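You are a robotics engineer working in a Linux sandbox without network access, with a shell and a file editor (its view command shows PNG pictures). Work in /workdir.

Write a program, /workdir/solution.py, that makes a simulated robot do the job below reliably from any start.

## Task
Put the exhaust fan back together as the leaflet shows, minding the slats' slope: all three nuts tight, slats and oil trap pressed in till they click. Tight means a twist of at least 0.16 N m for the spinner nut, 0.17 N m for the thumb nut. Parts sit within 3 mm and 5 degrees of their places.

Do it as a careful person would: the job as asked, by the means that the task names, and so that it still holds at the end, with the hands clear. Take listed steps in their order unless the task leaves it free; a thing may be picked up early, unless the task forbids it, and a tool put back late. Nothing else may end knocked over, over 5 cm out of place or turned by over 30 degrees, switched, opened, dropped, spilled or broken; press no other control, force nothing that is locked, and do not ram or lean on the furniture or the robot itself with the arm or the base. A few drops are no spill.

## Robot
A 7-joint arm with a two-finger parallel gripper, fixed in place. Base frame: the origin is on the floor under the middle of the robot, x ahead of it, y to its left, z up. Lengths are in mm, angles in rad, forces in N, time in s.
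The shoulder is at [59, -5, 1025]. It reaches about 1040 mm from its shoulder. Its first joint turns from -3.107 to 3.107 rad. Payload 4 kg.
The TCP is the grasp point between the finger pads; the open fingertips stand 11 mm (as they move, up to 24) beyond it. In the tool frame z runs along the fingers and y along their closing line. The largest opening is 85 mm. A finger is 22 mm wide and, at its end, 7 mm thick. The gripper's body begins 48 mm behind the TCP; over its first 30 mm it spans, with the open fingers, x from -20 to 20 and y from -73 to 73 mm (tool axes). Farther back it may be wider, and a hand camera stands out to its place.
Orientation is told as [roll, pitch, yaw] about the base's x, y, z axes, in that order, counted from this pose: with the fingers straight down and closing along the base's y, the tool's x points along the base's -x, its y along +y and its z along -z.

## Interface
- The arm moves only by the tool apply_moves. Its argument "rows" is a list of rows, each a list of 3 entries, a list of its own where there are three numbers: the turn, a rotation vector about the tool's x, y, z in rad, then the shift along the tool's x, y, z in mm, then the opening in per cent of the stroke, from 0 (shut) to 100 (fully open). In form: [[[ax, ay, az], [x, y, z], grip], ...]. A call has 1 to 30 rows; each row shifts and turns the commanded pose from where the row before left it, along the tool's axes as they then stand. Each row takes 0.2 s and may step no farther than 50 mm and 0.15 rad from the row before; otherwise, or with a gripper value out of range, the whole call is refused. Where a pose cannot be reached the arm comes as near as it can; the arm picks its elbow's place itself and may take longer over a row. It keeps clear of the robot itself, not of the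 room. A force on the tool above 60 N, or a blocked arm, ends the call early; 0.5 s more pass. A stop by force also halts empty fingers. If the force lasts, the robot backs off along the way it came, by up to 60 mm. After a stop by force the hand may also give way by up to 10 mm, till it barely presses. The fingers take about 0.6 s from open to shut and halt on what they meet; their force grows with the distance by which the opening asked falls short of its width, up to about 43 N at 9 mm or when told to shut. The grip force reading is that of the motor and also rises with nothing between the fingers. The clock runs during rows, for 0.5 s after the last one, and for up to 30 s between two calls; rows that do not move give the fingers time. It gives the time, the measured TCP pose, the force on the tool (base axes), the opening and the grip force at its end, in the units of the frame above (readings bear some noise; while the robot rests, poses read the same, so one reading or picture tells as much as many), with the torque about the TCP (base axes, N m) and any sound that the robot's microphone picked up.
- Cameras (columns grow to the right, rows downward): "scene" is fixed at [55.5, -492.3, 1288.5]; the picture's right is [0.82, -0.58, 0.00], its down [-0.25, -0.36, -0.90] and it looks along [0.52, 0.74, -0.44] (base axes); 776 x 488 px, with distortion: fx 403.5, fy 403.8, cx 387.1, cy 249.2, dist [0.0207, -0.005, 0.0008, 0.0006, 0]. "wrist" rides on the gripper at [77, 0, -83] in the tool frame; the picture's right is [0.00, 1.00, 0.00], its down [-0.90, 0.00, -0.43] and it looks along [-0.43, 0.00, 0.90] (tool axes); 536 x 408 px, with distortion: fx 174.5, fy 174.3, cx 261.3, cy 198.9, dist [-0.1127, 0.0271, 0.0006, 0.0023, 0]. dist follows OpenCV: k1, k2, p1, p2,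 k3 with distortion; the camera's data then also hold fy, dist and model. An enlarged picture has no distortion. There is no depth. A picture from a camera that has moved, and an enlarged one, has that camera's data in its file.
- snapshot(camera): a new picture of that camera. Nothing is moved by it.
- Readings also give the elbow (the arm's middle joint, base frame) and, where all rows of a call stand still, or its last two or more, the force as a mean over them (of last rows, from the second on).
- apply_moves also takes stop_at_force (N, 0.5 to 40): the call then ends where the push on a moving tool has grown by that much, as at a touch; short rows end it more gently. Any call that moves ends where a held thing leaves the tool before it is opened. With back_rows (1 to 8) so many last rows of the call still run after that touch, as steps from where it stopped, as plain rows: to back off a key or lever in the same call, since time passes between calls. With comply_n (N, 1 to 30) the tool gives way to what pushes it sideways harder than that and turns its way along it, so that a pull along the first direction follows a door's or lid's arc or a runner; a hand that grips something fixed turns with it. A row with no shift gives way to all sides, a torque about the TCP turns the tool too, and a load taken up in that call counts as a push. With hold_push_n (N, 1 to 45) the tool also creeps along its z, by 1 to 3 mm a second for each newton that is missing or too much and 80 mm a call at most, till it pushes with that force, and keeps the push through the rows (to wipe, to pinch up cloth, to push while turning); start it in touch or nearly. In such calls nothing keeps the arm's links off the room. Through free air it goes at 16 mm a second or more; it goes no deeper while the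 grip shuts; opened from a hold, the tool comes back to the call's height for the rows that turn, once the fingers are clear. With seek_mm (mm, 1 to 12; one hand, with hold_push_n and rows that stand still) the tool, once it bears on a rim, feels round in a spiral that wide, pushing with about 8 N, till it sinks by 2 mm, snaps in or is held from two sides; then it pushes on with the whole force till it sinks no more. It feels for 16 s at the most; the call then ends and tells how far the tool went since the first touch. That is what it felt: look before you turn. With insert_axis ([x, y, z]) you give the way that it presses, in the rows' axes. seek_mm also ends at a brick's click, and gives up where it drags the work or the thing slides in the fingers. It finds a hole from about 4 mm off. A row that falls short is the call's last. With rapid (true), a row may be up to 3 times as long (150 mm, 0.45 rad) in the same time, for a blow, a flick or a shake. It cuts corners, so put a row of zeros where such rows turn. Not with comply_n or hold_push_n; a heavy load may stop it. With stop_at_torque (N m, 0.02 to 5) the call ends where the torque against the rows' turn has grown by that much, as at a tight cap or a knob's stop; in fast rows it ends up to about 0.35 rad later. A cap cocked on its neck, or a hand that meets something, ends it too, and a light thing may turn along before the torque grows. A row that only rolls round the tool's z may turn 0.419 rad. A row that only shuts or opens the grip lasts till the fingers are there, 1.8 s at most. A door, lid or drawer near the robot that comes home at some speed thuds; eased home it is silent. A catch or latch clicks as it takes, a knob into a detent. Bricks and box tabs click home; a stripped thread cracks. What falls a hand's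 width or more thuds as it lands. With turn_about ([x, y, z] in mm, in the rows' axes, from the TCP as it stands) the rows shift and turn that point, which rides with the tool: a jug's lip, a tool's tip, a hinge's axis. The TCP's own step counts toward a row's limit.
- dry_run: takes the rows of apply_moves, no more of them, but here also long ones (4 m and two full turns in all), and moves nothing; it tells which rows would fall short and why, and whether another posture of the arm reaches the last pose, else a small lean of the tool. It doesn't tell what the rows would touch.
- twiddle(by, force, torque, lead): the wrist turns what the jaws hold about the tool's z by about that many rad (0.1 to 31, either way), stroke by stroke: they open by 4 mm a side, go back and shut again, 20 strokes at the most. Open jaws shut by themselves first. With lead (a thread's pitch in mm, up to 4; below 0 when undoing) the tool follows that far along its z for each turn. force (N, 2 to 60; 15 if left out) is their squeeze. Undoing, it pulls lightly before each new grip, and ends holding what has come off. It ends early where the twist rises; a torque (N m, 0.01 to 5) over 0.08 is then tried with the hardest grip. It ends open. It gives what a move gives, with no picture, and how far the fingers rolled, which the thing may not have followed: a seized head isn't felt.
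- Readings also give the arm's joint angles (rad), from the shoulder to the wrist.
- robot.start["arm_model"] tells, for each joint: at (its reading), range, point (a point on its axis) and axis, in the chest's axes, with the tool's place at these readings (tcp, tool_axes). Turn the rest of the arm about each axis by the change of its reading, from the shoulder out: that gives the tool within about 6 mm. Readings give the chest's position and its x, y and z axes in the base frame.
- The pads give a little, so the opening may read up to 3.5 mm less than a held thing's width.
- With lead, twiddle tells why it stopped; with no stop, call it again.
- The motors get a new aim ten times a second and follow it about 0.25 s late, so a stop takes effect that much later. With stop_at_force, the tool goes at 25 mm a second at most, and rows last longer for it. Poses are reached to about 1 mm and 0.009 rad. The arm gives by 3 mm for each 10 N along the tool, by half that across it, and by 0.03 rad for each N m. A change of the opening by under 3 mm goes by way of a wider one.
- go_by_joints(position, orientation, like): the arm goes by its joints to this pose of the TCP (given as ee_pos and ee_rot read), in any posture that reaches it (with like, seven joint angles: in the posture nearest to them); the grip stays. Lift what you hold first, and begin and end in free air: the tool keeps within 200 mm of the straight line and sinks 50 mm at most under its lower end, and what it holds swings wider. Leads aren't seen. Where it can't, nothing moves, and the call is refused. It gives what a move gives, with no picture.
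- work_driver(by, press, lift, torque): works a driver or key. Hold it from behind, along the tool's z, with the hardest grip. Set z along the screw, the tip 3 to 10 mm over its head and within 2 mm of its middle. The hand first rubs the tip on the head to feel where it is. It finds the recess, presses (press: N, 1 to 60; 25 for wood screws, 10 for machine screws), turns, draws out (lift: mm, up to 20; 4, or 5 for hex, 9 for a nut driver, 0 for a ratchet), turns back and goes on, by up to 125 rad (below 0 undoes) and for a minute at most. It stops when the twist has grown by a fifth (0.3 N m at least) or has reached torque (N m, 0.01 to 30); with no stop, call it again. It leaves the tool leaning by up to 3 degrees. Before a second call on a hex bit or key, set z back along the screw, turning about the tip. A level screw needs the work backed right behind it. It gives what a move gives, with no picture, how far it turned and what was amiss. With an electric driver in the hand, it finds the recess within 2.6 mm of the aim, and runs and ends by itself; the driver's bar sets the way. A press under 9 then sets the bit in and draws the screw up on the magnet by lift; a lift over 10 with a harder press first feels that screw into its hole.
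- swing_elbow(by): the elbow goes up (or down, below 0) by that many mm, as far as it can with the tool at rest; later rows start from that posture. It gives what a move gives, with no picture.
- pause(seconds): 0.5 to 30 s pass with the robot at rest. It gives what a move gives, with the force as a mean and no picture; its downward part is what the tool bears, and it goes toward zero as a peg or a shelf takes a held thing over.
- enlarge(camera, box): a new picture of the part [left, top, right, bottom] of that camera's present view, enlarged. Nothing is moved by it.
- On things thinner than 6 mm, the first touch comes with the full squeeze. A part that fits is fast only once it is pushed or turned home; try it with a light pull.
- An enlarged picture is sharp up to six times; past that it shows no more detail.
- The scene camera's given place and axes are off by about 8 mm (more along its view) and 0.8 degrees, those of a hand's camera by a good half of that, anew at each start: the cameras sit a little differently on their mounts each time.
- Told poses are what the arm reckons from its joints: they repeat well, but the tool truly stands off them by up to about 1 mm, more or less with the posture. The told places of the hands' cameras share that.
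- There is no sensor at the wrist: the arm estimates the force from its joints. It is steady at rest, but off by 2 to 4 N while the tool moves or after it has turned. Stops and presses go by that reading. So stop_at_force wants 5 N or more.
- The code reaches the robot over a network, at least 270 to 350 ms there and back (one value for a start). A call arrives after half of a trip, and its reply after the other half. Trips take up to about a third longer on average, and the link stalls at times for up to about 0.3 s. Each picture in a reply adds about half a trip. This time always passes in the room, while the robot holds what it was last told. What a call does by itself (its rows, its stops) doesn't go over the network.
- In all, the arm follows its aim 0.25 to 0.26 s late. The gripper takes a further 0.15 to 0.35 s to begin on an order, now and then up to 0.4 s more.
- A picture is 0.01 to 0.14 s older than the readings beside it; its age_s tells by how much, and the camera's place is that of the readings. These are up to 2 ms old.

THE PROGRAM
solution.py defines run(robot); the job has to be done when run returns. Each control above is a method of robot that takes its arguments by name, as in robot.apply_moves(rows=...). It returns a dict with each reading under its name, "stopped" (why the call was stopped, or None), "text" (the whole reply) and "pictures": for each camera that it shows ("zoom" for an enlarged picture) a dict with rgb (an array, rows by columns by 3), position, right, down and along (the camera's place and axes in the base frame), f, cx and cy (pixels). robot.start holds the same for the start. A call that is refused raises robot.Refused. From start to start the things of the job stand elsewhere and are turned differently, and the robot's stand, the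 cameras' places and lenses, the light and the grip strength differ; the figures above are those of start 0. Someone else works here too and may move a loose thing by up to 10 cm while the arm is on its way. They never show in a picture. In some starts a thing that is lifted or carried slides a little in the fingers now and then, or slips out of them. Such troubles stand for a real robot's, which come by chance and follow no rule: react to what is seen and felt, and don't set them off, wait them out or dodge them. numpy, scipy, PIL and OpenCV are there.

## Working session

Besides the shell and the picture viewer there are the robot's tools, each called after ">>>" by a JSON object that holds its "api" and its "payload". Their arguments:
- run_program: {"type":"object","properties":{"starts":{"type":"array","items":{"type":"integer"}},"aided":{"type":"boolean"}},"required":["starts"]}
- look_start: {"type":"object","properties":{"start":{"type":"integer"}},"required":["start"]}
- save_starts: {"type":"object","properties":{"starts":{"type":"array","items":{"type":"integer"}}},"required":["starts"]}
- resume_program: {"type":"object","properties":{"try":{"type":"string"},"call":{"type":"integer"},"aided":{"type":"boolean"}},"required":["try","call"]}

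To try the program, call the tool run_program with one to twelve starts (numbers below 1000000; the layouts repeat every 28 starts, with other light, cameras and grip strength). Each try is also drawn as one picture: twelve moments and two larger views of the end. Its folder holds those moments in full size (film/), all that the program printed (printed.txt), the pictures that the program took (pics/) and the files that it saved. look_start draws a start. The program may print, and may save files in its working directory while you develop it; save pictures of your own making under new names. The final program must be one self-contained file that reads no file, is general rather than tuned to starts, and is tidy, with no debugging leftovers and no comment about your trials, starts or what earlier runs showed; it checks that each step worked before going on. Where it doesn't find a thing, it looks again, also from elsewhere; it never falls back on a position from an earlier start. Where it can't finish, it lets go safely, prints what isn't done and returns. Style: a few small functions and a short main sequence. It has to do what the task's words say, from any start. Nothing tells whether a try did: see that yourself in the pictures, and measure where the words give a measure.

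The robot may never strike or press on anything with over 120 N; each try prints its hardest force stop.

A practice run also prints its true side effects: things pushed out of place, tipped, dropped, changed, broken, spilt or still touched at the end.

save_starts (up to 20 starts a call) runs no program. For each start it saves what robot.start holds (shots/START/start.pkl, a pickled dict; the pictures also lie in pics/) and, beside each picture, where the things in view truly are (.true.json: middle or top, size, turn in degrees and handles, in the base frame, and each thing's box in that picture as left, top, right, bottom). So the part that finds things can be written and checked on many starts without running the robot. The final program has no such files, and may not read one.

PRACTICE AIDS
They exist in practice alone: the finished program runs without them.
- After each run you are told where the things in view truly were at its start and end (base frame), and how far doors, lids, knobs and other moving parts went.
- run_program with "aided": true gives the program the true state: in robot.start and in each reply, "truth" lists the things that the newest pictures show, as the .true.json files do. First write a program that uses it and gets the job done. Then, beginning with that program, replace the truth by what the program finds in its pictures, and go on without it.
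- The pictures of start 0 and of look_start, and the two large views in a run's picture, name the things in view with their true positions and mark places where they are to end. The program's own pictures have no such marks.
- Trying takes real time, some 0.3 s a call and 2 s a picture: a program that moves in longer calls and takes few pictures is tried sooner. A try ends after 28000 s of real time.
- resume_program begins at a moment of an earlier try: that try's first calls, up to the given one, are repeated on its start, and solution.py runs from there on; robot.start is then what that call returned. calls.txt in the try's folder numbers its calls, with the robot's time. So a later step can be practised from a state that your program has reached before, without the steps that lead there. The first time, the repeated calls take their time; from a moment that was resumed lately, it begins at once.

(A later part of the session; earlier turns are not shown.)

```bash
cd /workdir && ls && wc -l src/*.py dev/*.py && cat src/a_geom.py src/b_arm.py
```

```text
dev
pics
runs
shots
solution.py
src
start0
view
    67 src/a_geom.py
   116 src/b_arm.py
   101 src/c_shapes.py
    46 src/d_parts.py
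   241 src/e_eye.py
    94 src/f_plan.py
   444 src/g_job.py
    68 dev/base.py
    34 dev/cal0.py
    57 dev/devlib.py
    40 dev/dims.py
    37 dev/e1.py
    35 dev/e2.py
    39 dev/e3.py
    20 dev/e4.py
    13 dev/e5.py
    46 dev/e6.py
    32 dev/e7.py
    44 dev/e8.py
    10 dev/hand.py
     7 dev/lay.py
    61 dev/meas.py
    25 dev/meas2.py
    17 dev/mk.py
    13 dev/mont.py
    80 dev/off.py
    10 dev/ov.py
     8 dev/strokes.py
    21 dev/t_id.py
    28 dev/t_plan.py
    16 dev/t_scan.py
    95 dev/trace.py
  1965 total
"""Puts the exhaust fan together in the order of its leaflet.

Poses are 4 x 4 matrices in the base frame; lengths are in mm, angles in rad.
"""
from collections import namedtuple
from contextlib import suppress
from functools import cache

import cv2
import numpy as np
from numpy import pi
from numpy.linalg import inv, norm
from scipy.spatial.transform import Rotation


class Trouble(Exception):
    """A step did not go as it should."""


class Lost(Exception):
    """A part is nowhere to be found."""


# ---------------------------------------------------------------- geometry

def shift(x=0.0, y=0.0, z=0.0):
    pose = np.eye(4)
    pose[:3, 3] = x, y, z
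    return pose


def turn(x=0.0, y=0.0, z=0.0):
    pose = np.eye(4)
    pose[:3, :3] = cv2.Rodrigues(np.array([x, y, z], float))[0]
    return pose


def rotvec(pose):
    return Rotation.from_matrix(pose[:3, :3]).as_rotvec()


def place(pose):
    return pose[:3, 3]


def apply(pose, points):
    return np.asarray(points) @ pose[:3, :3].T + place(pose)


def raised(pose, by):
    return shift(z=by) @ pose


def wrap(angle):
    return (angle + pi) % (2 * pi) - pi


def lean_and_yaw(pose):
    """Splits an orientation into a turn about the vertical and, after it, a lean off the vertical."""
    x, y, z = pose[:3, 2]
    lean = np.array([-y, x, 0]) * np.arctan2(np.hypot(x, y), z) / max(np.hypot(x, y), 1e-9)
    level = turn(*-lean) @ pose
    return lean, np.arctan2(level[1, 0], level[0, 0])


DOWN = turn(x=pi)



# ---------------------------------------------------------------- the arm

SHOULDER = np.array([60.0, 0.0, 1025.0])
UPPER_ARM, FOREARM, HAND = 420.7, 314.4, 309.5
REACH, STROKE = 730.0, 85.0


def fingertip(opening):
    """How far the fingertips stand beyond the TCP."""
    return np.sqrt(57.15 ** 2 - (opening / 2 - 5.5) ** 2) - 32.9


def bearing(point):
    return np.arctan2(point[1] - SHOULDER[1], point[0] - SHOULDER[0])


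def spin(tool):
    """The tool's turn away from the middle of the last joint's range."""
    return wrap(lean_and_yaw(tool @ DOWN)[1] - bearing(place(tool)))


def reachable(tool):
    """Whether the arm, elbow up, gets to this pose with some room left in every joint."""
    wrist = apply(tool, [0, 0, -HAND])
    span = norm(wrist - SHOULDER)
    if not 260 < span < REACH or abs(spin(tool)) > 2.5:
        return False
    elbow = np.arccos((span ** 2 - UPPER_ARM ** 2 - FOREARM ** 2) / (2 * UPPER_ARM * FOREARM))
    pitch = (np.arccos((wrist[2] - SHOULDER[2]) / span)
             + np.arctan2(UPPER_ARM * np.sin(elbow), FOREARM + UPPER_ARM * np.cos(elbow)))
    x, y, z = (inv(turn(z=bearing(wrist)) @ turn(y=pitch)) @ tool)[:3, 2]
    return pitch - elbow > 0.15 and 0.25 < np.arccos(z) < 1.97 and abs(np.arctan2(y, x)) < 1.5


def within_reach(tool):
    """The pose, drawn in toward the robot as far as the arm's length asks."""
    x, y, z = apply(tool, [0, 0, -HAND]) - SHOULDER
    excess = max(0.0, 1 - np.sqrt((REACH + 3) ** 2 - z ** 2) / np.hypot(x, y))
    return shift(-x * excess, -y * excess) @ tool


def way(start, end, step):
    """Poses along a straight line, turning the way round that the last joint allows."""
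    (lean0, yaw0), (lean1, _) = lean_and_yaw(start @ DOWN), lean_and_yaw(end @ DOWN)
    swing = spin(end) - spin(start) + bearing(place(end)) - bearing(place(start))
    path = place(end) - place(start)
    count = int(max(norm(path) / step, np.hypot(swing, norm(lean1 - lean0)) / 0.12)) + 1
    return [within_reach(shift(*place(start) + s * path) @ turn(*lean0 + s * (lean1 - lean0))
                         @ turn(z=yaw0 + s * swing) @ DOWN) for s in np.arange(1, count + 1) / count]


class Arm:
    """Moves the tool, and keeps the last readings and the sounds heard."""

    def __init__(self, robot):
        self.robot, self.width, self.sounds = robot, robot.start["opening"], ""
        self.read(robot.start)

    def read(self, reply):
        roll, pitch, yaw = reply["ee_rot"]
        self.pose = shift(*reply["ee_pos"]) @ turn(z=yaw) @ turn(y=pitch) @ turn(x=roll) @ turn(y=pi)
        self.opening, self.joints = reply["opening"], reply["joint angles"]
        self.sounds += str(reply.get("heard", ""))
        return reply["stopped"]

    def follow(self, poses, rest=2, **options):
        """Goes through the poses, one a row, and rests; gives the reason if it was stopped."""
        poses = [self.pose, *poses]
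        steps = [inv(a) @ b for a, b in zip(poses, poses[1:])] + [np.eye(4)] * rest
        grip = float(np.clip(100 * self.width / STROKE, 0, 100))
        rows = [[rotvec(step).round(6).tolist(), place(step).round(4).tolist(), grip] for step in steps]
        for first in range(0, len(rows), 30):
            stopped = self.read(self.robot.apply_moves(rows=rows[first:first + 30], **options))
            if stopped:
                return stopped
        return None

    def move(self, *goals, step=30, within=4.0):
        """Goes through free air by way of the goals."""
        for _ in range(3):
            poses = [self.pose]
            for goal in goals:
                poses += way(poses[-1], goal, step)
            stopped = self.follow(poses[1:])
            goals, miss = goals[-1:], norm(difference(self.pose, poses[-1]) * [1, 1, 0.3, 30, 30, 100])
            if stopped or miss > 40:
                raise Trouble(f"the arm was held up: {stopped or 'out of reach'}")
            if miss < within:
                return

    def feel(self, goal, force, step=2.5):
        """Goes slowly to the goal, or till it pushes with that force; tells whether it was stopped."""
        return bool(self.follow(way(self.pose, goal, step), rest=3, stop_at_force=force))

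    def travel(self, goal, height):
        """Up to the height, across, and down to the goal."""
        self.move(*[raised(pose, height - pose[2, 3]) for pose in (self.pose, goal) if pose[2, 3] < height], goal)

    def untwist(self, height):
        """Brings the elbow back over the hand if the arm has wound itself up."""
        if self.joints[1] < 0 or self.joints[5] < 0 or max(abs(self.joints[2]), abs(self.joints[4]) - 0.4) > 1.3:
            ahead = bearing(place(self.pose))
            self.move(raised(self.pose, max(0.0, height - self.pose[2, 3])))
            position = apply(shift(*SHOULDER[:2]) @ turn(z=ahead), [420, 0, height]).tolist()
            self.read(self.robot.go_by_joints(position=position, orientation=[0, 0, float(wrap(ahead + pi))],
                                              like=[float(ahead), 0.3, 0, 1.5, 0, 1.3, 0]))

    def jaws(self, width):
        self.width = width
        self.follow([], rest=3)

    def twist(self):
        """The torque about the vertical, with the bias that the arm's last move has left."""
        return np.mean([self.robot.pause(seconds=0.5)["torque"][2] for _ in range(2)])
```

```bash
cd /workdir && cat src/c_shapes.py src/d_parts.py
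```

```text
# ---------------------------------------------------------------- shapes

def line(a, b, gap=3.0):
    """Points along an edge, each with the edge's direction."""
    a, b = np.array(a, float), np.array(b, float)
    count = max(1, int(norm(b - a) / gap))
    return np.array([[a + (b - a) * (i + 1) / (count + 1), (b - a) / norm(b - a)] for i in range(count)])


def circle(radius, z, x=0.0, y=0.0, count=40):
    return np.array([[[x + radius * np.cos(a), y + radius * np.sin(a), z], [-np.sin(a), np.cos(a), 0]]
                     for a in np.arange(count) * 2 * pi / count])


def rectangle(half_x, half_y, z, x=0.0, y=0.0, gap=3.0):
    corners = [(x + i * half_x, y + j * half_y, z) for i, j in ((-1, -1), (1, -1), (1, 1), (-1, 1))]
    return np.concatenate([line(corners[k - 1], corners[k], gap) for k in range(4)])


class Solid:
    """A convex body, given by its bounding planes and the points along its edges."""

    def __init__(self, planes, edges):
        self.planes, self.edges = np.array(planes, float), np.concatenate(edges)

    def at(self, pose):
        return Solid(self.planes @ inv(pose), [moved(pose, self.edges)])

    def distance(self, points):
        return (points @ self.planes[:, :3].T + self.planes[:, 3]).max(axis=-1)

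    def hides(self, points, eye, margin=-0.25):
        """Which of the points lie in the solid or behind it, seen from the eye."""
        out = points @ self.planes[:, :3].T + self.planes[:, 3] - margin
        rate = (eye - points) @ self.planes[:, :3].T + 1e-9
        enter = np.where(rate < 0, -out / rate, 0).max(axis=1)
        leave = np.where(rate > 0, -out / rate, 1).min(axis=1)
        return np.maximum(enter, 0) < np.minimum(leave, 1)


def moved(pose, edges):
    return np.stack([apply(pose, edges[:, 0]), edges[:, 1] @ pose[:3, :3].T], axis=1)


def block(half_x, half_y, low, high, x=0.0, y=0.0, gap=3.0):
    planes = [[1, 0, 0, -x - half_x], [-1, 0, 0, x - half_x], [0, 1, 0, -y - half_y], [0, -1, 0, y - half_y],
              [0, 0, 1, -high], [0, 0, -1, low]]
    posts = [line((x + i, y + j, low), (x + i, y + j, high), gap)
             for i in (-half_x, half_x) for j in (-half_y, half_y)]
    return Solid(planes, [rectangle(half_x, half_y, z, x, y, gap) for z in (low, high)] + posts)


def drum(radius, low, high, x=0.0, y=0.0):
    sides = [[np.cos(a), np.sin(a), 0, -radius - x * np.cos(a) - y * np.sin(a)] for a in np.arange(24) * pi / 12]
    return Solid(sides + [[0, 0, 1, -high], [0, 0, -1, low]], [circle(radius, z, x, y) for z in (low, high)])


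@cache
def gripper(opening):
    """The pads, the fingers' links and the gripper's body, in the tool frame."""
    tip, inner = fingertip(opening), opening / 2
    solids = [block(20, 45, -78, -48, gap=8), block(14, 70, -90, -48, gap=8), block(30, 40, -95, -78, gap=8),
              block(38, 42, -140, -95, gap=8)]
    for side in (-1, 1):
        solids += [block(11, 3.7, tip - 38, tip, y=side * (inner + 3.7)),
                   block(8, 4, tip - 38, tip - 12, y=side * (inner + 11), gap=6),
                   block(19.5, 10, -48, tip - 38, y=side * (inner + 11), gap=8),
                   block(14, 10, -48, tip - 44, y=side * (inner + 28), gap=8)]
    return solids



class Shape:
    """A part, with its origin under its middle. A camera knows it by its edges, and by the colour at its core
    (least and most hue, saturation and brightness). rolls are the ways in which it may lie. Pictures of it reach
    as far as field; that is made wider where the edges only roughly match the part."""

    def __init__(self, name, solids, edges, core, colour, rolls=(0,), rounded=False, field=None):
        self.name, self.solids, self.core, self.colour, self.rounded = name, solids, core[:, 0], colour, rounded
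        self.edges = np.random.default_rng(0).permutation(np.concatenate(edges))
        self.hull = np.concatenate([solid.edges[:, 0] for solid in solids])
        self.middle = np.array([0, 0, self.hull[:, 2].max() / 2])
        self.radius = norm(self.hull - self.middle, axis=1).max()
        self.field = field or 0.9 * self.radius + 20
        self.stances = [raised(turn(x=roll), -apply(turn(x=roll), self.hull)[:, 2].min()) for roll in rolls]

    def hides(self, pose, points, eye, margin=-0.25):
        points, eye = apply(inv(pose), points), apply(inv(pose), eye)
        return np.any([solid.hides(points, eye, margin) for solid in self.solids], axis=0)

    def seen_from(self, pose, eye, count=None):
        """The edges that the part doesn't hide itself, and the flanks of a round one."""
        edges = self.edges[:count]
        if self.rounded:
            x, y, _ = apply(inv(pose), eye)
            radius, _, height = self.solids[0].edges[:, 0].max(axis=0)
            flanks = np.concatenate([line((0, side, 0), (0, side, height), radius / 7) for side in (-radius, radius)])
            edges = np.concatenate([edges, moved(turn(z=np.arctan2(y, x)), flanks)])
        edges = moved(pose, edges)
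        return edges[~self.hides(pose, edges[:, 0], eye)]


def edges_of(*solids):
    return [solid.edges for solid in solids]


def ring(name, radius, height, hole, colour, rolls):
    body = drum(radius, 0, height)
    return Shape(name, [body], [body.edges, circle(hole, height, count=20)],
                 circle((radius + hole) / 2, height - 1, count=6), colour, rolls, rounded=True)


FLANGE, STUD_TIP, POCKET_Y = 84.0, 111.0, -119.4
STUDS = [(-91, 94), (91, 94)]
SLOTS = [64, 32, 0, -32, -64]
SLAT_SOLIDS = [block(5.8, 9.4, 10.3, 35, gap=2), block(80, 12.9, -1.1, 1.1, gap=8).at(shift(z=18.2) @ turn(x=0.75)),
               *[block(*size, x=x, gap=2.5) for x in (-85, 85) for size in ((4.8, 9.4, 8, 26.6), (4.1, 7.3, 0, 8))]]
WALLS = [block(*size, 0, FLANGE, y=78 + size[1], gap=8).at(turn(z=yaw + k * pi / 2))
         for k in range(4) for yaw, size in ((0, (105, 13.5)), (pi / 4, (32, 19)))]
TRAP_SOLIDS = [block(24.8, 10.7, 0, 35), block(27.7, 13.3, 35, 43.5)]

HOUSING = Shape("housing", [*WALLS, block(31, 14.5, 50, FLANGE, y=POCKET_Y),
                            *[drum(3, FLANGE, STUD_TIP, *stud) for stud in STUDS]],
                [circle(77.8, FLANGE, count=90), rectangle(104.7, 104.7, FLANGE, gap=8),
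                 rectangle(25.3, 11.3, FLANGE, y=POCKET_Y)],
                circle(92, FLANGE, count=12), [(-60, 0, 90), (300, 0.2, 300)])
POCKET = Shape("pocket", HOUSING.solids[8:9],
               [rectangle(*size, FLANGE, y=POCKET_Y, gap=2) for size in ((25.3, 11.3), (30.8, 14.4))],
               circle(13, FLANGE, y=POCKET_Y), HOUSING.colour)
SPACER = ring("spacer", 10.8, 9.8, 4.3, [(33, 0.08, 60), (75, 1, 300)], (0, pi / 2))
ROTOR = Shape("rotor", [drum(18, 0, 26), drum(73, 4, 22)], [circle(17.8, 25.7), circle(4.1, 26, count=24)],
              circle(11, 25, count=8), [(200, 0.35, 50), (228, 1, 300)], rounded=True)
WASHER = ring("washer", 12.8, 4, 4.3, [(-15, 0.3, 50), (13, 1, 300)], (0, 0.45, 0.85))
SPINNER = Shape("spinner nut", [drum(15.5, 0, 13), drum(11, 13, 18), drum(5, 18, 21)], edges_of(drum(15.5, 0, 13)),
                circle(8, 15, count=6), [(150, 0, 110), (300, 0.17, 300)], (0, pi / 2), rounded=True, field=90)
FRAME = Shape("frame", [block(*bar, 0, 15.6, x, y, gap=6) for bar, x, y in
                        (((13.5, 105), -91.5, 0), ((13.5, 105), 91.5, 0), ((78, 11), 0, -94), ((78, 11), 0, 94))],
              [rectangle(104.9, 104.9, 15.6, gap=12), rectangle(77.9, 82.8, 15.6, gap=12),
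               *[circle(3.3, 15.6, *stud, count=24) for stud in STUDS],
               *[rectangle(4.2, 8.3, 15.6, x, y, gap=4) for x in (-85, 85) for y in SLOTS]],
              rectangle(97, 94, 15, gap=60), [(-60, 0, 35), (26, 0.5, 190)])
THUMB_NUT = ring("thumb nut", 12.1, 13.6, 3.3, [(150, 0, 0), (300, 0.35, 140)], (0, pi / 2))
SLAT = Shape("slat", SLAT_SOLIDS, edges_of(*SLAT_SOLIDS), line((-100, 0, 18), (100, 0, 18), gap=22),
             [(-60, 0, 50), (300, 0.1, 300)], (0, pi / 2, -pi / 2))
TRAP = Shape("oil trap", TRAP_SOLIDS, edges_of(*TRAP_SOLIDS), rectangle(18, 4, 30, gap=12),
             [(20, 0.6, 40), (35, 1, 300)], (0, 1.5, -1.5, pi))
```

```bash
cd /workdir && cat src/e_eye.py src/f_plan.py
```

```text
# ---------------------------------------------------------------- seeing

def camera_pose(picture):
    pose = shift(*picture["position"])
    axes = np.stack([picture["right"], picture["down"], picture["along"]], axis=1)
    pose[:3, :3] = Rotation.from_matrix(axes).as_matrix()
    return pose


def sample(image, pixels, border=cv2.BORDER_CONSTANT):
    return cv2.remap(image, pixels.astype(np.float32), None, cv2.INTER_LINEAR, None, border)


class Eye:
    """The hand camera. Its mount is the told one until it has been calibrated."""

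    def __init__(self, arm):
        self.arm, self.lens = arm, arm.robot.start["pictures"]["wrist"]
        self.told = self.mount = inv(arm.pose) @ camera_pose(self.lens)
        self.white = np.array([1.0, 1.0, 0.92])

    def vantages(self, point, height, slants, yaw=0.0):
        """Tool poses from which the camera, that high over the point, sees it at these slants (ahead, left).
        They are all leaned alike as far as the arm needs it."""
        for lean in sorted(np.arange(-0.6, 0.9, 0.05), key=abs):
            frame = turn(z=bearing(point)) @ turn(y=-lean) @ turn(z=yaw)
            tools = []
            for ahead, left in slants:
                sight = apply(frame, [np.tan(ahead), np.tan(left), -1])
                camera = point + sight * height / sight[2]
                turns = [frame @ turn(y=-ahead - pitch) @ DOWN for pitch in (0.1, -0.05, 0.25)]
                poses = [shift(*camera - apply(axes, place(self.mount))) @ axes for axes in turns]
                tools += [pose for pose in poses if reachable(pose)][:1]
            if len(tools) == len(slants):
                return tools
        return []

    def look(self, point, half, screens=()):
        """An enlarged picture that reaches that far round the point. Screens are (shape, pose) that hide things."""
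        lens = self.lens
        rows, columns = lens["rgb"].shape[:2]
        spot = apply(inv(self.arm.pose @ self.mount), point)
        spot[2] = max(spot[2], 50)
        matrix = np.array([[lens["f"], 0, lens["cx"]], [0, lens.get("fy", lens["f"]), lens["cy"]], [0, 0, 1]])
        span = np.array([0, half * norm(spot) / spot[2], 0])
        top, bottom = cv2.projectPoints(np.array([spot - span, spot + span]), np.zeros(3), np.zeros(3), matrix,
                                        np.array(lens.get("dist", np.zeros(5)), float))[0][:, 0]
        size = np.array([columns, rows]) * np.clip(abs(bottom[1] - top[1]) / rows, 1 / 6, 1)
        corner = np.clip((top + bottom - size) / 2, 0, [columns, rows] - size)
        reply = self.arm.robot.enlarge(camera="wrist", box=[int(v) for v in (*corner, *corner + size)])
        return View(self, reply["pictures"]["zoom"], self.arm.pose, self.arm.opening, screens)


class View:
    """A picture, with the pose of the tool that it was taken from."""

    def __init__(self, eye, picture, tool, opening, screens=()):
        self.eye, self.tool = eye, tool
        self.focal, self.centre = picture["f"], np.array([picture["cx"], picture["cy"]])
        self.image = cv2.GaussianBlur(picture["rgb"].astype(np.float32), (0, 0), 0.8)
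        self.size = np.array(self.image.shape[1::-1])
        self.screens = gripper(round(opening)) + [solid.at(inv(self.tool) @ pose)
                                                  for shape, pose in screens for solid in shape.solids]
        dy, dx = np.gradient(self.image, axis=(0, 1))
        tensor = np.stack([dx * dx - dy * dy, 2 * dx * dy, dx * dx + dy * dy], axis=2).sum(axis=3)
        tensor = cv2.GaussianBlur(tensor, (0, 0), 1.0)
        self.grain = tensor[..., :2] / (tensor[..., 2:] + 20)

    @property
    def camera(self):
        return self.tool @ self.eye.mount

    def pixels(self, points):
        points = apply(inv(self.camera), points)
        return points[..., :2] / np.maximum(points[..., 2:], 1) * self.focal + self.centre

    def rays(self, pixels):
        flat = (pixels - self.centre) / self.focal
        return np.concatenate([flat, np.ones_like(flat[..., :1])], axis=-1) @ self.camera[:3, :3].T

    def shows(self, points):
        """Which points are in the picture and not behind the fingers or another screen."""
        pixels, points = self.pixels(points), apply(inv(self.tool), points)
        behind = [solid.hides(points, place(self.eye.mount), margin=0.7) for solid in self.screens]
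        return np.all((pixels > 3) & (pixels < self.size - 4), axis=1) & ~np.any(behind, axis=0)

    def visible(self, shape, pose):
        edges = shape.seen_from(pose, place(self.camera))
        return edges[self.shows(edges[:, 0])]

    def colours(self, pixels):
        return sample(self.image, pixels, cv2.BORDER_REPLICATE)

    def coloured(self, shape):
        """Where the picture has the part's colour."""
        hsv = cv2.cvtColor((self.image / self.eye.white).astype(np.float32), cv2.COLOR_RGB2HSV)
        hsv[..., 0] = (hsv[..., 0] + 60) % 360 - 60
        return cv2.inRange(hsv, *np.array(shape.colour, float)) // 255

    def likeness(self, edges, offsets=np.zeros((1, 3))):
        """For each offset, how well the directions of the picture's edges match these edges, from -1 to 1."""
        if len(edges) < 8:
            return np.zeros(len(offsets))
        points = edges[:, 0] + offsets.mean(axis=0)
        u, v = (self.pixels(points + 0.1 * edges[:, 1]) - self.pixels(points)).T
        length = np.hypot(u, v)[:, None] + 1e-6
        wanted, weights = np.c_[v * v - u * u, -2 * u * v] / length ** 2, length / length.sum()
        wanted = weights * (wanted - 0.8 * (weights * wanted).sum(axis=0))
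        return np.tensordot(sample(self.grain, self.pixels(edges[:, 0] + offsets[:, None])), wanted)

    def nearest_edges(self, edges, reach):
        """For each edge point, the normal of the plane through the camera and the picture's edge near it,
        and that edge's contrast."""
        pixels = self.pixels(edges[:, 0])
        along = self.pixels(edges[:, 0] + 0.1 * edges[:, 1]) - pixels + 1e-9
        along /= norm(along, axis=1, keepdims=True)
        across = along[:, ::-1] * [-1, 1]
        reach = max(2.0, reach * self.focal / norm(edges[:, 0] - place(self.camera), axis=1).mean())
        offsets = np.arange(-int(reach) - 2, int(reach) + 3)
        probes = pixels[:, None] + offsets[:, None] * across[:, None]
        profile = np.mean([self.colours(probes + k * along[:, None]) for k in (-3, -1.5, 0, 1.5, 3)], axis=0)
        slope = norm(profile[:, 2:] - profile[:, :-2], axis=2)
        left, mid, right = slope[:, :-2], slope[:, 1:-1], slope[:, 2:]
        peaks = np.where((mid >= left) & (mid >= right), mid, 0)
        best = np.arange(len(edges)), (np.sqrt(peaks) * np.exp(-0.5 * (offsets[2:-2] / reach) ** 2)).argmax(axis=1)
        fine = (right[best] - left[best]) / np.maximum(4 * mid[best] - 2 * left[best] - 2 * right[best], 1e-3)
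        found = pixels + (offsets[2:-2][best[1]] + np.clip(fine, -0.5, 0.5))[:, None] * across
        normals = np.cross(self.rays(found), self.rays(found + along))
        return normals / norm(normals, axis=1, keepdims=True), peaks[best]


def nudged(pose, change):
    """The pose shifted, and turned about its own origin, along the base's axes."""
    return shift(*place(pose) + change[:3]) @ turn(*change[3:]) @ shift(*-place(pose)) @ pose


def difference(pose, other):
    return np.r_[place(pose) - place(other), rotvec(pose @ inv(other))]


def edge_equations(shape, pose, view, reach):
    """Linear equations, in pixels, for the change of the part's pose and of the camera's mount."""
    edges = view.visible(shape, pose)
    if len(edges) == 0:
        return np.zeros((0, 14))
    normals, contrast = view.nearest_edges(edges, reach)
    sight = edges[:, 0] - place(view.camera)
    normals *= view.focal / norm(sight, axis=1, keepdims=True)
    axes = view.camera[:3, :3]
    return np.c_[normals, np.cross(edges[:, 0] - place(pose), normals), -normals @ axes,
                 -np.cross(sight, normals) @ axes, -(normals * sight).sum(axis=1), np.clip((contrast - 2) / 6, 0, 1)]


def refine(shape, guess, views, spread, reaches=(2, 1, 0.5, 0.5), mount_spread=(0,) * 6):
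    """Draws the shape's edges onto those of the pictures; gives how well they agree (up to 1), and its pose."""
    pose, spread = guess, np.r_[spread, mount_spread] + 1e-7
    for reach in reaches:
        table = np.concatenate([edge_equations(shape, pose, view, reach) for view in views])
        slopes, misses, trust = table[:, :12] * spread, table[:, 12], table[:, 13]
        prior = np.r_[difference(guess, pose), np.zeros(6)] / spread
        change = np.zeros(12)
        for scale in 0.4 + reach * np.array([4, 2, 1, 0.7, 0.7]):
            weights = trust / (1 + ((misses - slopes @ change) / scale) ** 2) ** 2
            change = np.linalg.solve(slopes.T * weights @ slopes + np.eye(12), slopes.T * weights @ misses + prior)
        change *= spread
        pose = nudged(pose, change[:6])
        views[0].eye.mount = views[0].eye.mount @ shift(*change[6:9]) @ turn(*change[9:])
    likeness = np.mean([view.likeness(view.visible(shape, pose)) for view in views])
    return (likeness + np.sum(trust * (abs(misses) < 1.2)) / max(len(trust), 20)) / 2, pose



def sightings(shape, view, table):
    """Rough poses on the table at which the picture may show the part, each with a score."""
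    mask, eye = view.coloured(shape), place(view.camera)
    pitch = 3 if mask.sum() > 12000 else 2
    rays = view.rays(pitch * np.argwhere(mask[::pitch, ::pitch])[:, ::-1])
    found = []
    for stance in shape.stances:
        count = 1 if shape.rounded and stance[2, 2] > 0.99 else int(np.clip(1.4 * shape.radius, 16, 120))
        level = eye + rays * (table + 2 + apply(stance, shape.core[0])[2] - eye[2]) / rays[:, 2:]
        for pose in (turn(z=2 * pi * k / count) @ stance for k in range(count)):
            core = apply(pose, shape.core)
            spots = level - core[0]
            for point in core[:0:-1]:
                spots = spots[sample(mask, view.pixels(spots + point)[None])[0] > 0] if len(spots) else spots
            if len(spots):
                edges = shape.seen_from(pose, eye - spots.mean(axis=0), count=200)
                spots = spots[np.argsort(-view.likeness(edges[:30], spots))[:150]]
                scored = zip(view.likeness(edges, spots), spots)
                found += distinct(shape, [(score, shift(*spot) @ pose) for score, spot in scored if score > 0.25])
    return found


def distinct(shape, scored, count=8, distance=20, angle=pi):
    """The best of the scored poses, leaving out those that are near a better one."""
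    poses = np.array([pose for _, pose in scored]).reshape(-1, 4, 4)
    scores, middles = np.array([score for score, _ in scored]), poses @ np.r_[shape.middle, 1]
    kept, left = [], np.argsort(-scores)
    while len(left) and len(kept) < count:
        kept.append(scored[left[0]])
        left = left[(norm(middles[left] - middles[left[0]], axis=1) > distance)
                    | (norm((poses[left] - poses[left[0]])[:, :3, :3], axis=(1, 2)) > 1.4 * angle)]
    return kept


def identify(shape, views, table):
    """The parts of this shape that the views show, the surest first, each with its score."""
    def fit(guess, tilt=0.15):
        return refine(shape, guess, views, [4, 4, 4, tilt, tilt, 0.1], reaches=(4, 3, 2, 1, 0.5))

    rough = [pair for view in views for pair in sightings(shape, view, table)]
    fitted = [fit(guess) for _, guess in distinct(shape, rough, count=20, distance=8, angle=0.35)]
    found = []
    for score, pose in distinct(shape, fitted, count=5, distance=18):
        if shape is TRAP:
            pose = max(pose, pose @ turn(z=pi), key=lambda either: hollowness(either, views))
        elif not shape.rounded:
            score, pose = best([fit(pose), fit(pose @ turn(z=pi))])
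        lean, yaw = lean_and_yaw(pose)
        if norm(lean) * shape.radius < 2:
            pose = fit(shift(*place(pose)) @ turn(z=yaw), tilt=0)[1]
        found.append((score, pose))
    return [(score, pose) for score, pose in found if score > 0.52]


def best(scored):
    return max(scored, key=lambda pair: pair[0])


def hollowness(pose, views):
    """Above 0 if the oil trap's +y face shows inner walls, below 0 if it is smooth, 0 if it isn't seen."""
    spreads = []
    for view in views:
        for z in range(3, 30, 2):
            row = apply(pose, line((-23, 10.8, z), (23, 10.8, z), gap=1)[:, 0])
            if not TRAP.hides(pose, row + 4 * pose[:3, 2], place(view.camera)).any() and view.shows(row).all():
                red = np.log(view.colours(view.pixels(row)[None])[0, :, 0] + 5)
                spreads.append(abs(red[3:] - red[:-3]).max())
    return np.mean(spreads) - 0.2 if len(spreads) > 3 else 0.0


# ---------------------------------------------------------------- choosing a grip

Grip = namedtuple("Grip", "tool width spare cost")
UPPER_HAND = [block(32, 26, -125, -68, x=72, gap=8), block(64, 48, -260, -140, x=16, gap=12)]
YAWS = np.arange(24) * pi / 12


def pinch(width, tip, yaw, lean=0.0, spare=12.0, cost=0.0):
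    """A grip in the part's frame, turned by yaw: the fingertips are at tip, and the tool leans about its closing
    line. The fingers come in wider by spare."""
    tool = turn(z=yaw) @ shift(*tip) @ turn(y=-lean) @ DOWN @ shift(z=-fingertip(width))
    return Grip(tool, width, spare, cost + 2 * abs(lean))


def either_way(grips):
    return grips + [grip._replace(tool=grip.tool @ turn(z=pi), cost=grip.cost + 0.1) for grip in grips]


def round_grips(width, low, most_lean, offset=5.0):
    """Grips from all sides, with the lowest corner of a fingertip that high over the part's foot."""
    return [pinch(width, (offset * min(1, 4 * lean), 0, low + 11 * np.sin(lean)), yaw, lean)
            for lean in np.arange(0, most_lean, 0.1) for yaw in YAWS]


def slat_grips():
    """Along the middle block with the tips clear of the blade, across that block, or on the blade itself."""
    along = [pinch(12, (-3, 0, 18.5 + 10.2 * np.cos(lean) - 11 * np.sin(lean)), pi / 2, lean,
                   cost=3 * abs(lean - 0.3) - 2 * lean) for lean in (0, 0.15, 0.3, 0.45, 0.6, 0.75)]
    across = [pinch(19.5, (0, 0, 27), 0, lean, spare=7, cost=0.6) for lean in (0, -0.15, 0.15, -0.3, 0.3)]
    blade = [Grip(shift(x, 0, 18.2) @ turn(x=0.75 - pi / 2) @ pinch(2.2, (0, 0, 2), 0).tool, 2.2, 6, 3) for x in (-20, 20)]
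    return either_way(along + across + blade)


GRIPS = {
    SPACER: round_grips(22, 2.0, 0.85),
    ROTOR: round_grips(36, 16, 0.55),
    WASHER: round_grips(25.5, 0.3, 0.75, offset=6),
    SPINNER: round_grips(31, 3.0, 0.85),
    FRAME: either_way([pinch(width, (0, 105 - width / 2, 2.5 + 11 * abs(np.sin(lean))), yaw, lean, 9, cost)
                       for width, yaw, cost in ((27, pi / 2, 0), (27, -pi / 2, 0), (22, 0, 0), (22, pi, 0.3))
                       for lean in np.arange(-0.4, 0.45, 0.1)]),
    THUMB_NUT: round_grips(24.5, 3.0, 0.85),
    SLAT: slat_grips(),
    TRAP: either_way([pinch(width, (depth * np.sin(lean), 0, 39.5 - depth * np.cos(lean)), yaw + flip, lean, spare)
                      for width, depth, yaw, spare in ((56, 5, pi / 2, 14), (27, 5, 0, 10))
                      for flip in (0, pi) for lean in np.arange(0, 0.95, 0.1)]),
}


def clearance(tool, opening, obstacles, table):
    """The least distance from the hand to the obstacles, each (shape, pose), and from its body to the table."""
    hand = gripper(round(opening)) + UPPER_HAND
    outline = np.concatenate([solid.edges[:, 0] for solid in hand])
    gaps = [apply(tool, outline[outline[:, 2] < -10])[:, 2].min() - table - 8]
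    for shape, pose in obstacles:
        between = inv(pose) @ tool
        points = apply(between, outline)
        points = points[norm(points - shape.middle, axis=1) < shape.radius + 40]
        if len(points):
            hull = apply(inv(between), shape.hull)
            gaps += [solid.distance(points).min() for solid in shape.solids]
            gaps += [solid.distance(hull).min() for solid in hand]
    return min(gaps)


def unevenness(shape, pose, grip, views):
    """How much the views show of edges, such as a tray's rim, right under the fingers."""
    inner, tip = grip.width / 2, fingertip(grip.width)
    points = apply(pose @ grip.tool, [(x, side * (inner + y), tip) for side in (-1, 1) for x in np.linspace(-11, 11, 9)
                                      for y in np.linspace(3, 9 + grip.spare / 2, 6)])
    points = points[points[:, 2] < apply(pose, shape.hull)[:, 2].min() + 14]
    strengths = [0.0]
    for view in views if len(points) else []:
        seen = points[~shape.hides(pose, points, place(view.camera), margin=2.0)]
        if len(seen):
            strengths.append(np.mean(norm(sample(view.grain, view.pixels(seen)[None])[0], axis=1) ** 2))
    return sum(strengths) / max(len(views), 1)


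def free_grips(shape, pose, views, obstacles, table):
    """Yields the grips that the arm can take on the part as it lies, the best first."""
    rated = []
    for grip in GRIPS[shape]:
        tool, wide = pose @ grip.tool, (grip.width + grip.spare) / 2 + 7.5
        corners = apply(tool, [(x, y, fingertip(grip.width)) for x in (-11, 11) for y in (-wide, wide)])
        if (tool[2, 2] < -0.55 and corners[:, 2].min() > apply(pose, shape.hull)[:, 2].min() - 0.5
                and reachable(tool) and reachable(raised(tool, 25))):
            gap = clearance(tool, grip.width + grip.spare, obstacles, table)
            if gap > 1:
                rated.append((grip.cost + 0.1 * abs(spin(tool)) + 3 * (1 + tool[2, 2]) + 2 / min(gap, 8)
                              + 8 * shape.rounded * abs(tool[2, 1]) + 12 * unevenness(shape, pose, grip, views), grip))
    return [grip for _, grip in sorted(rated, key=lambda pair: pair[0])]
```

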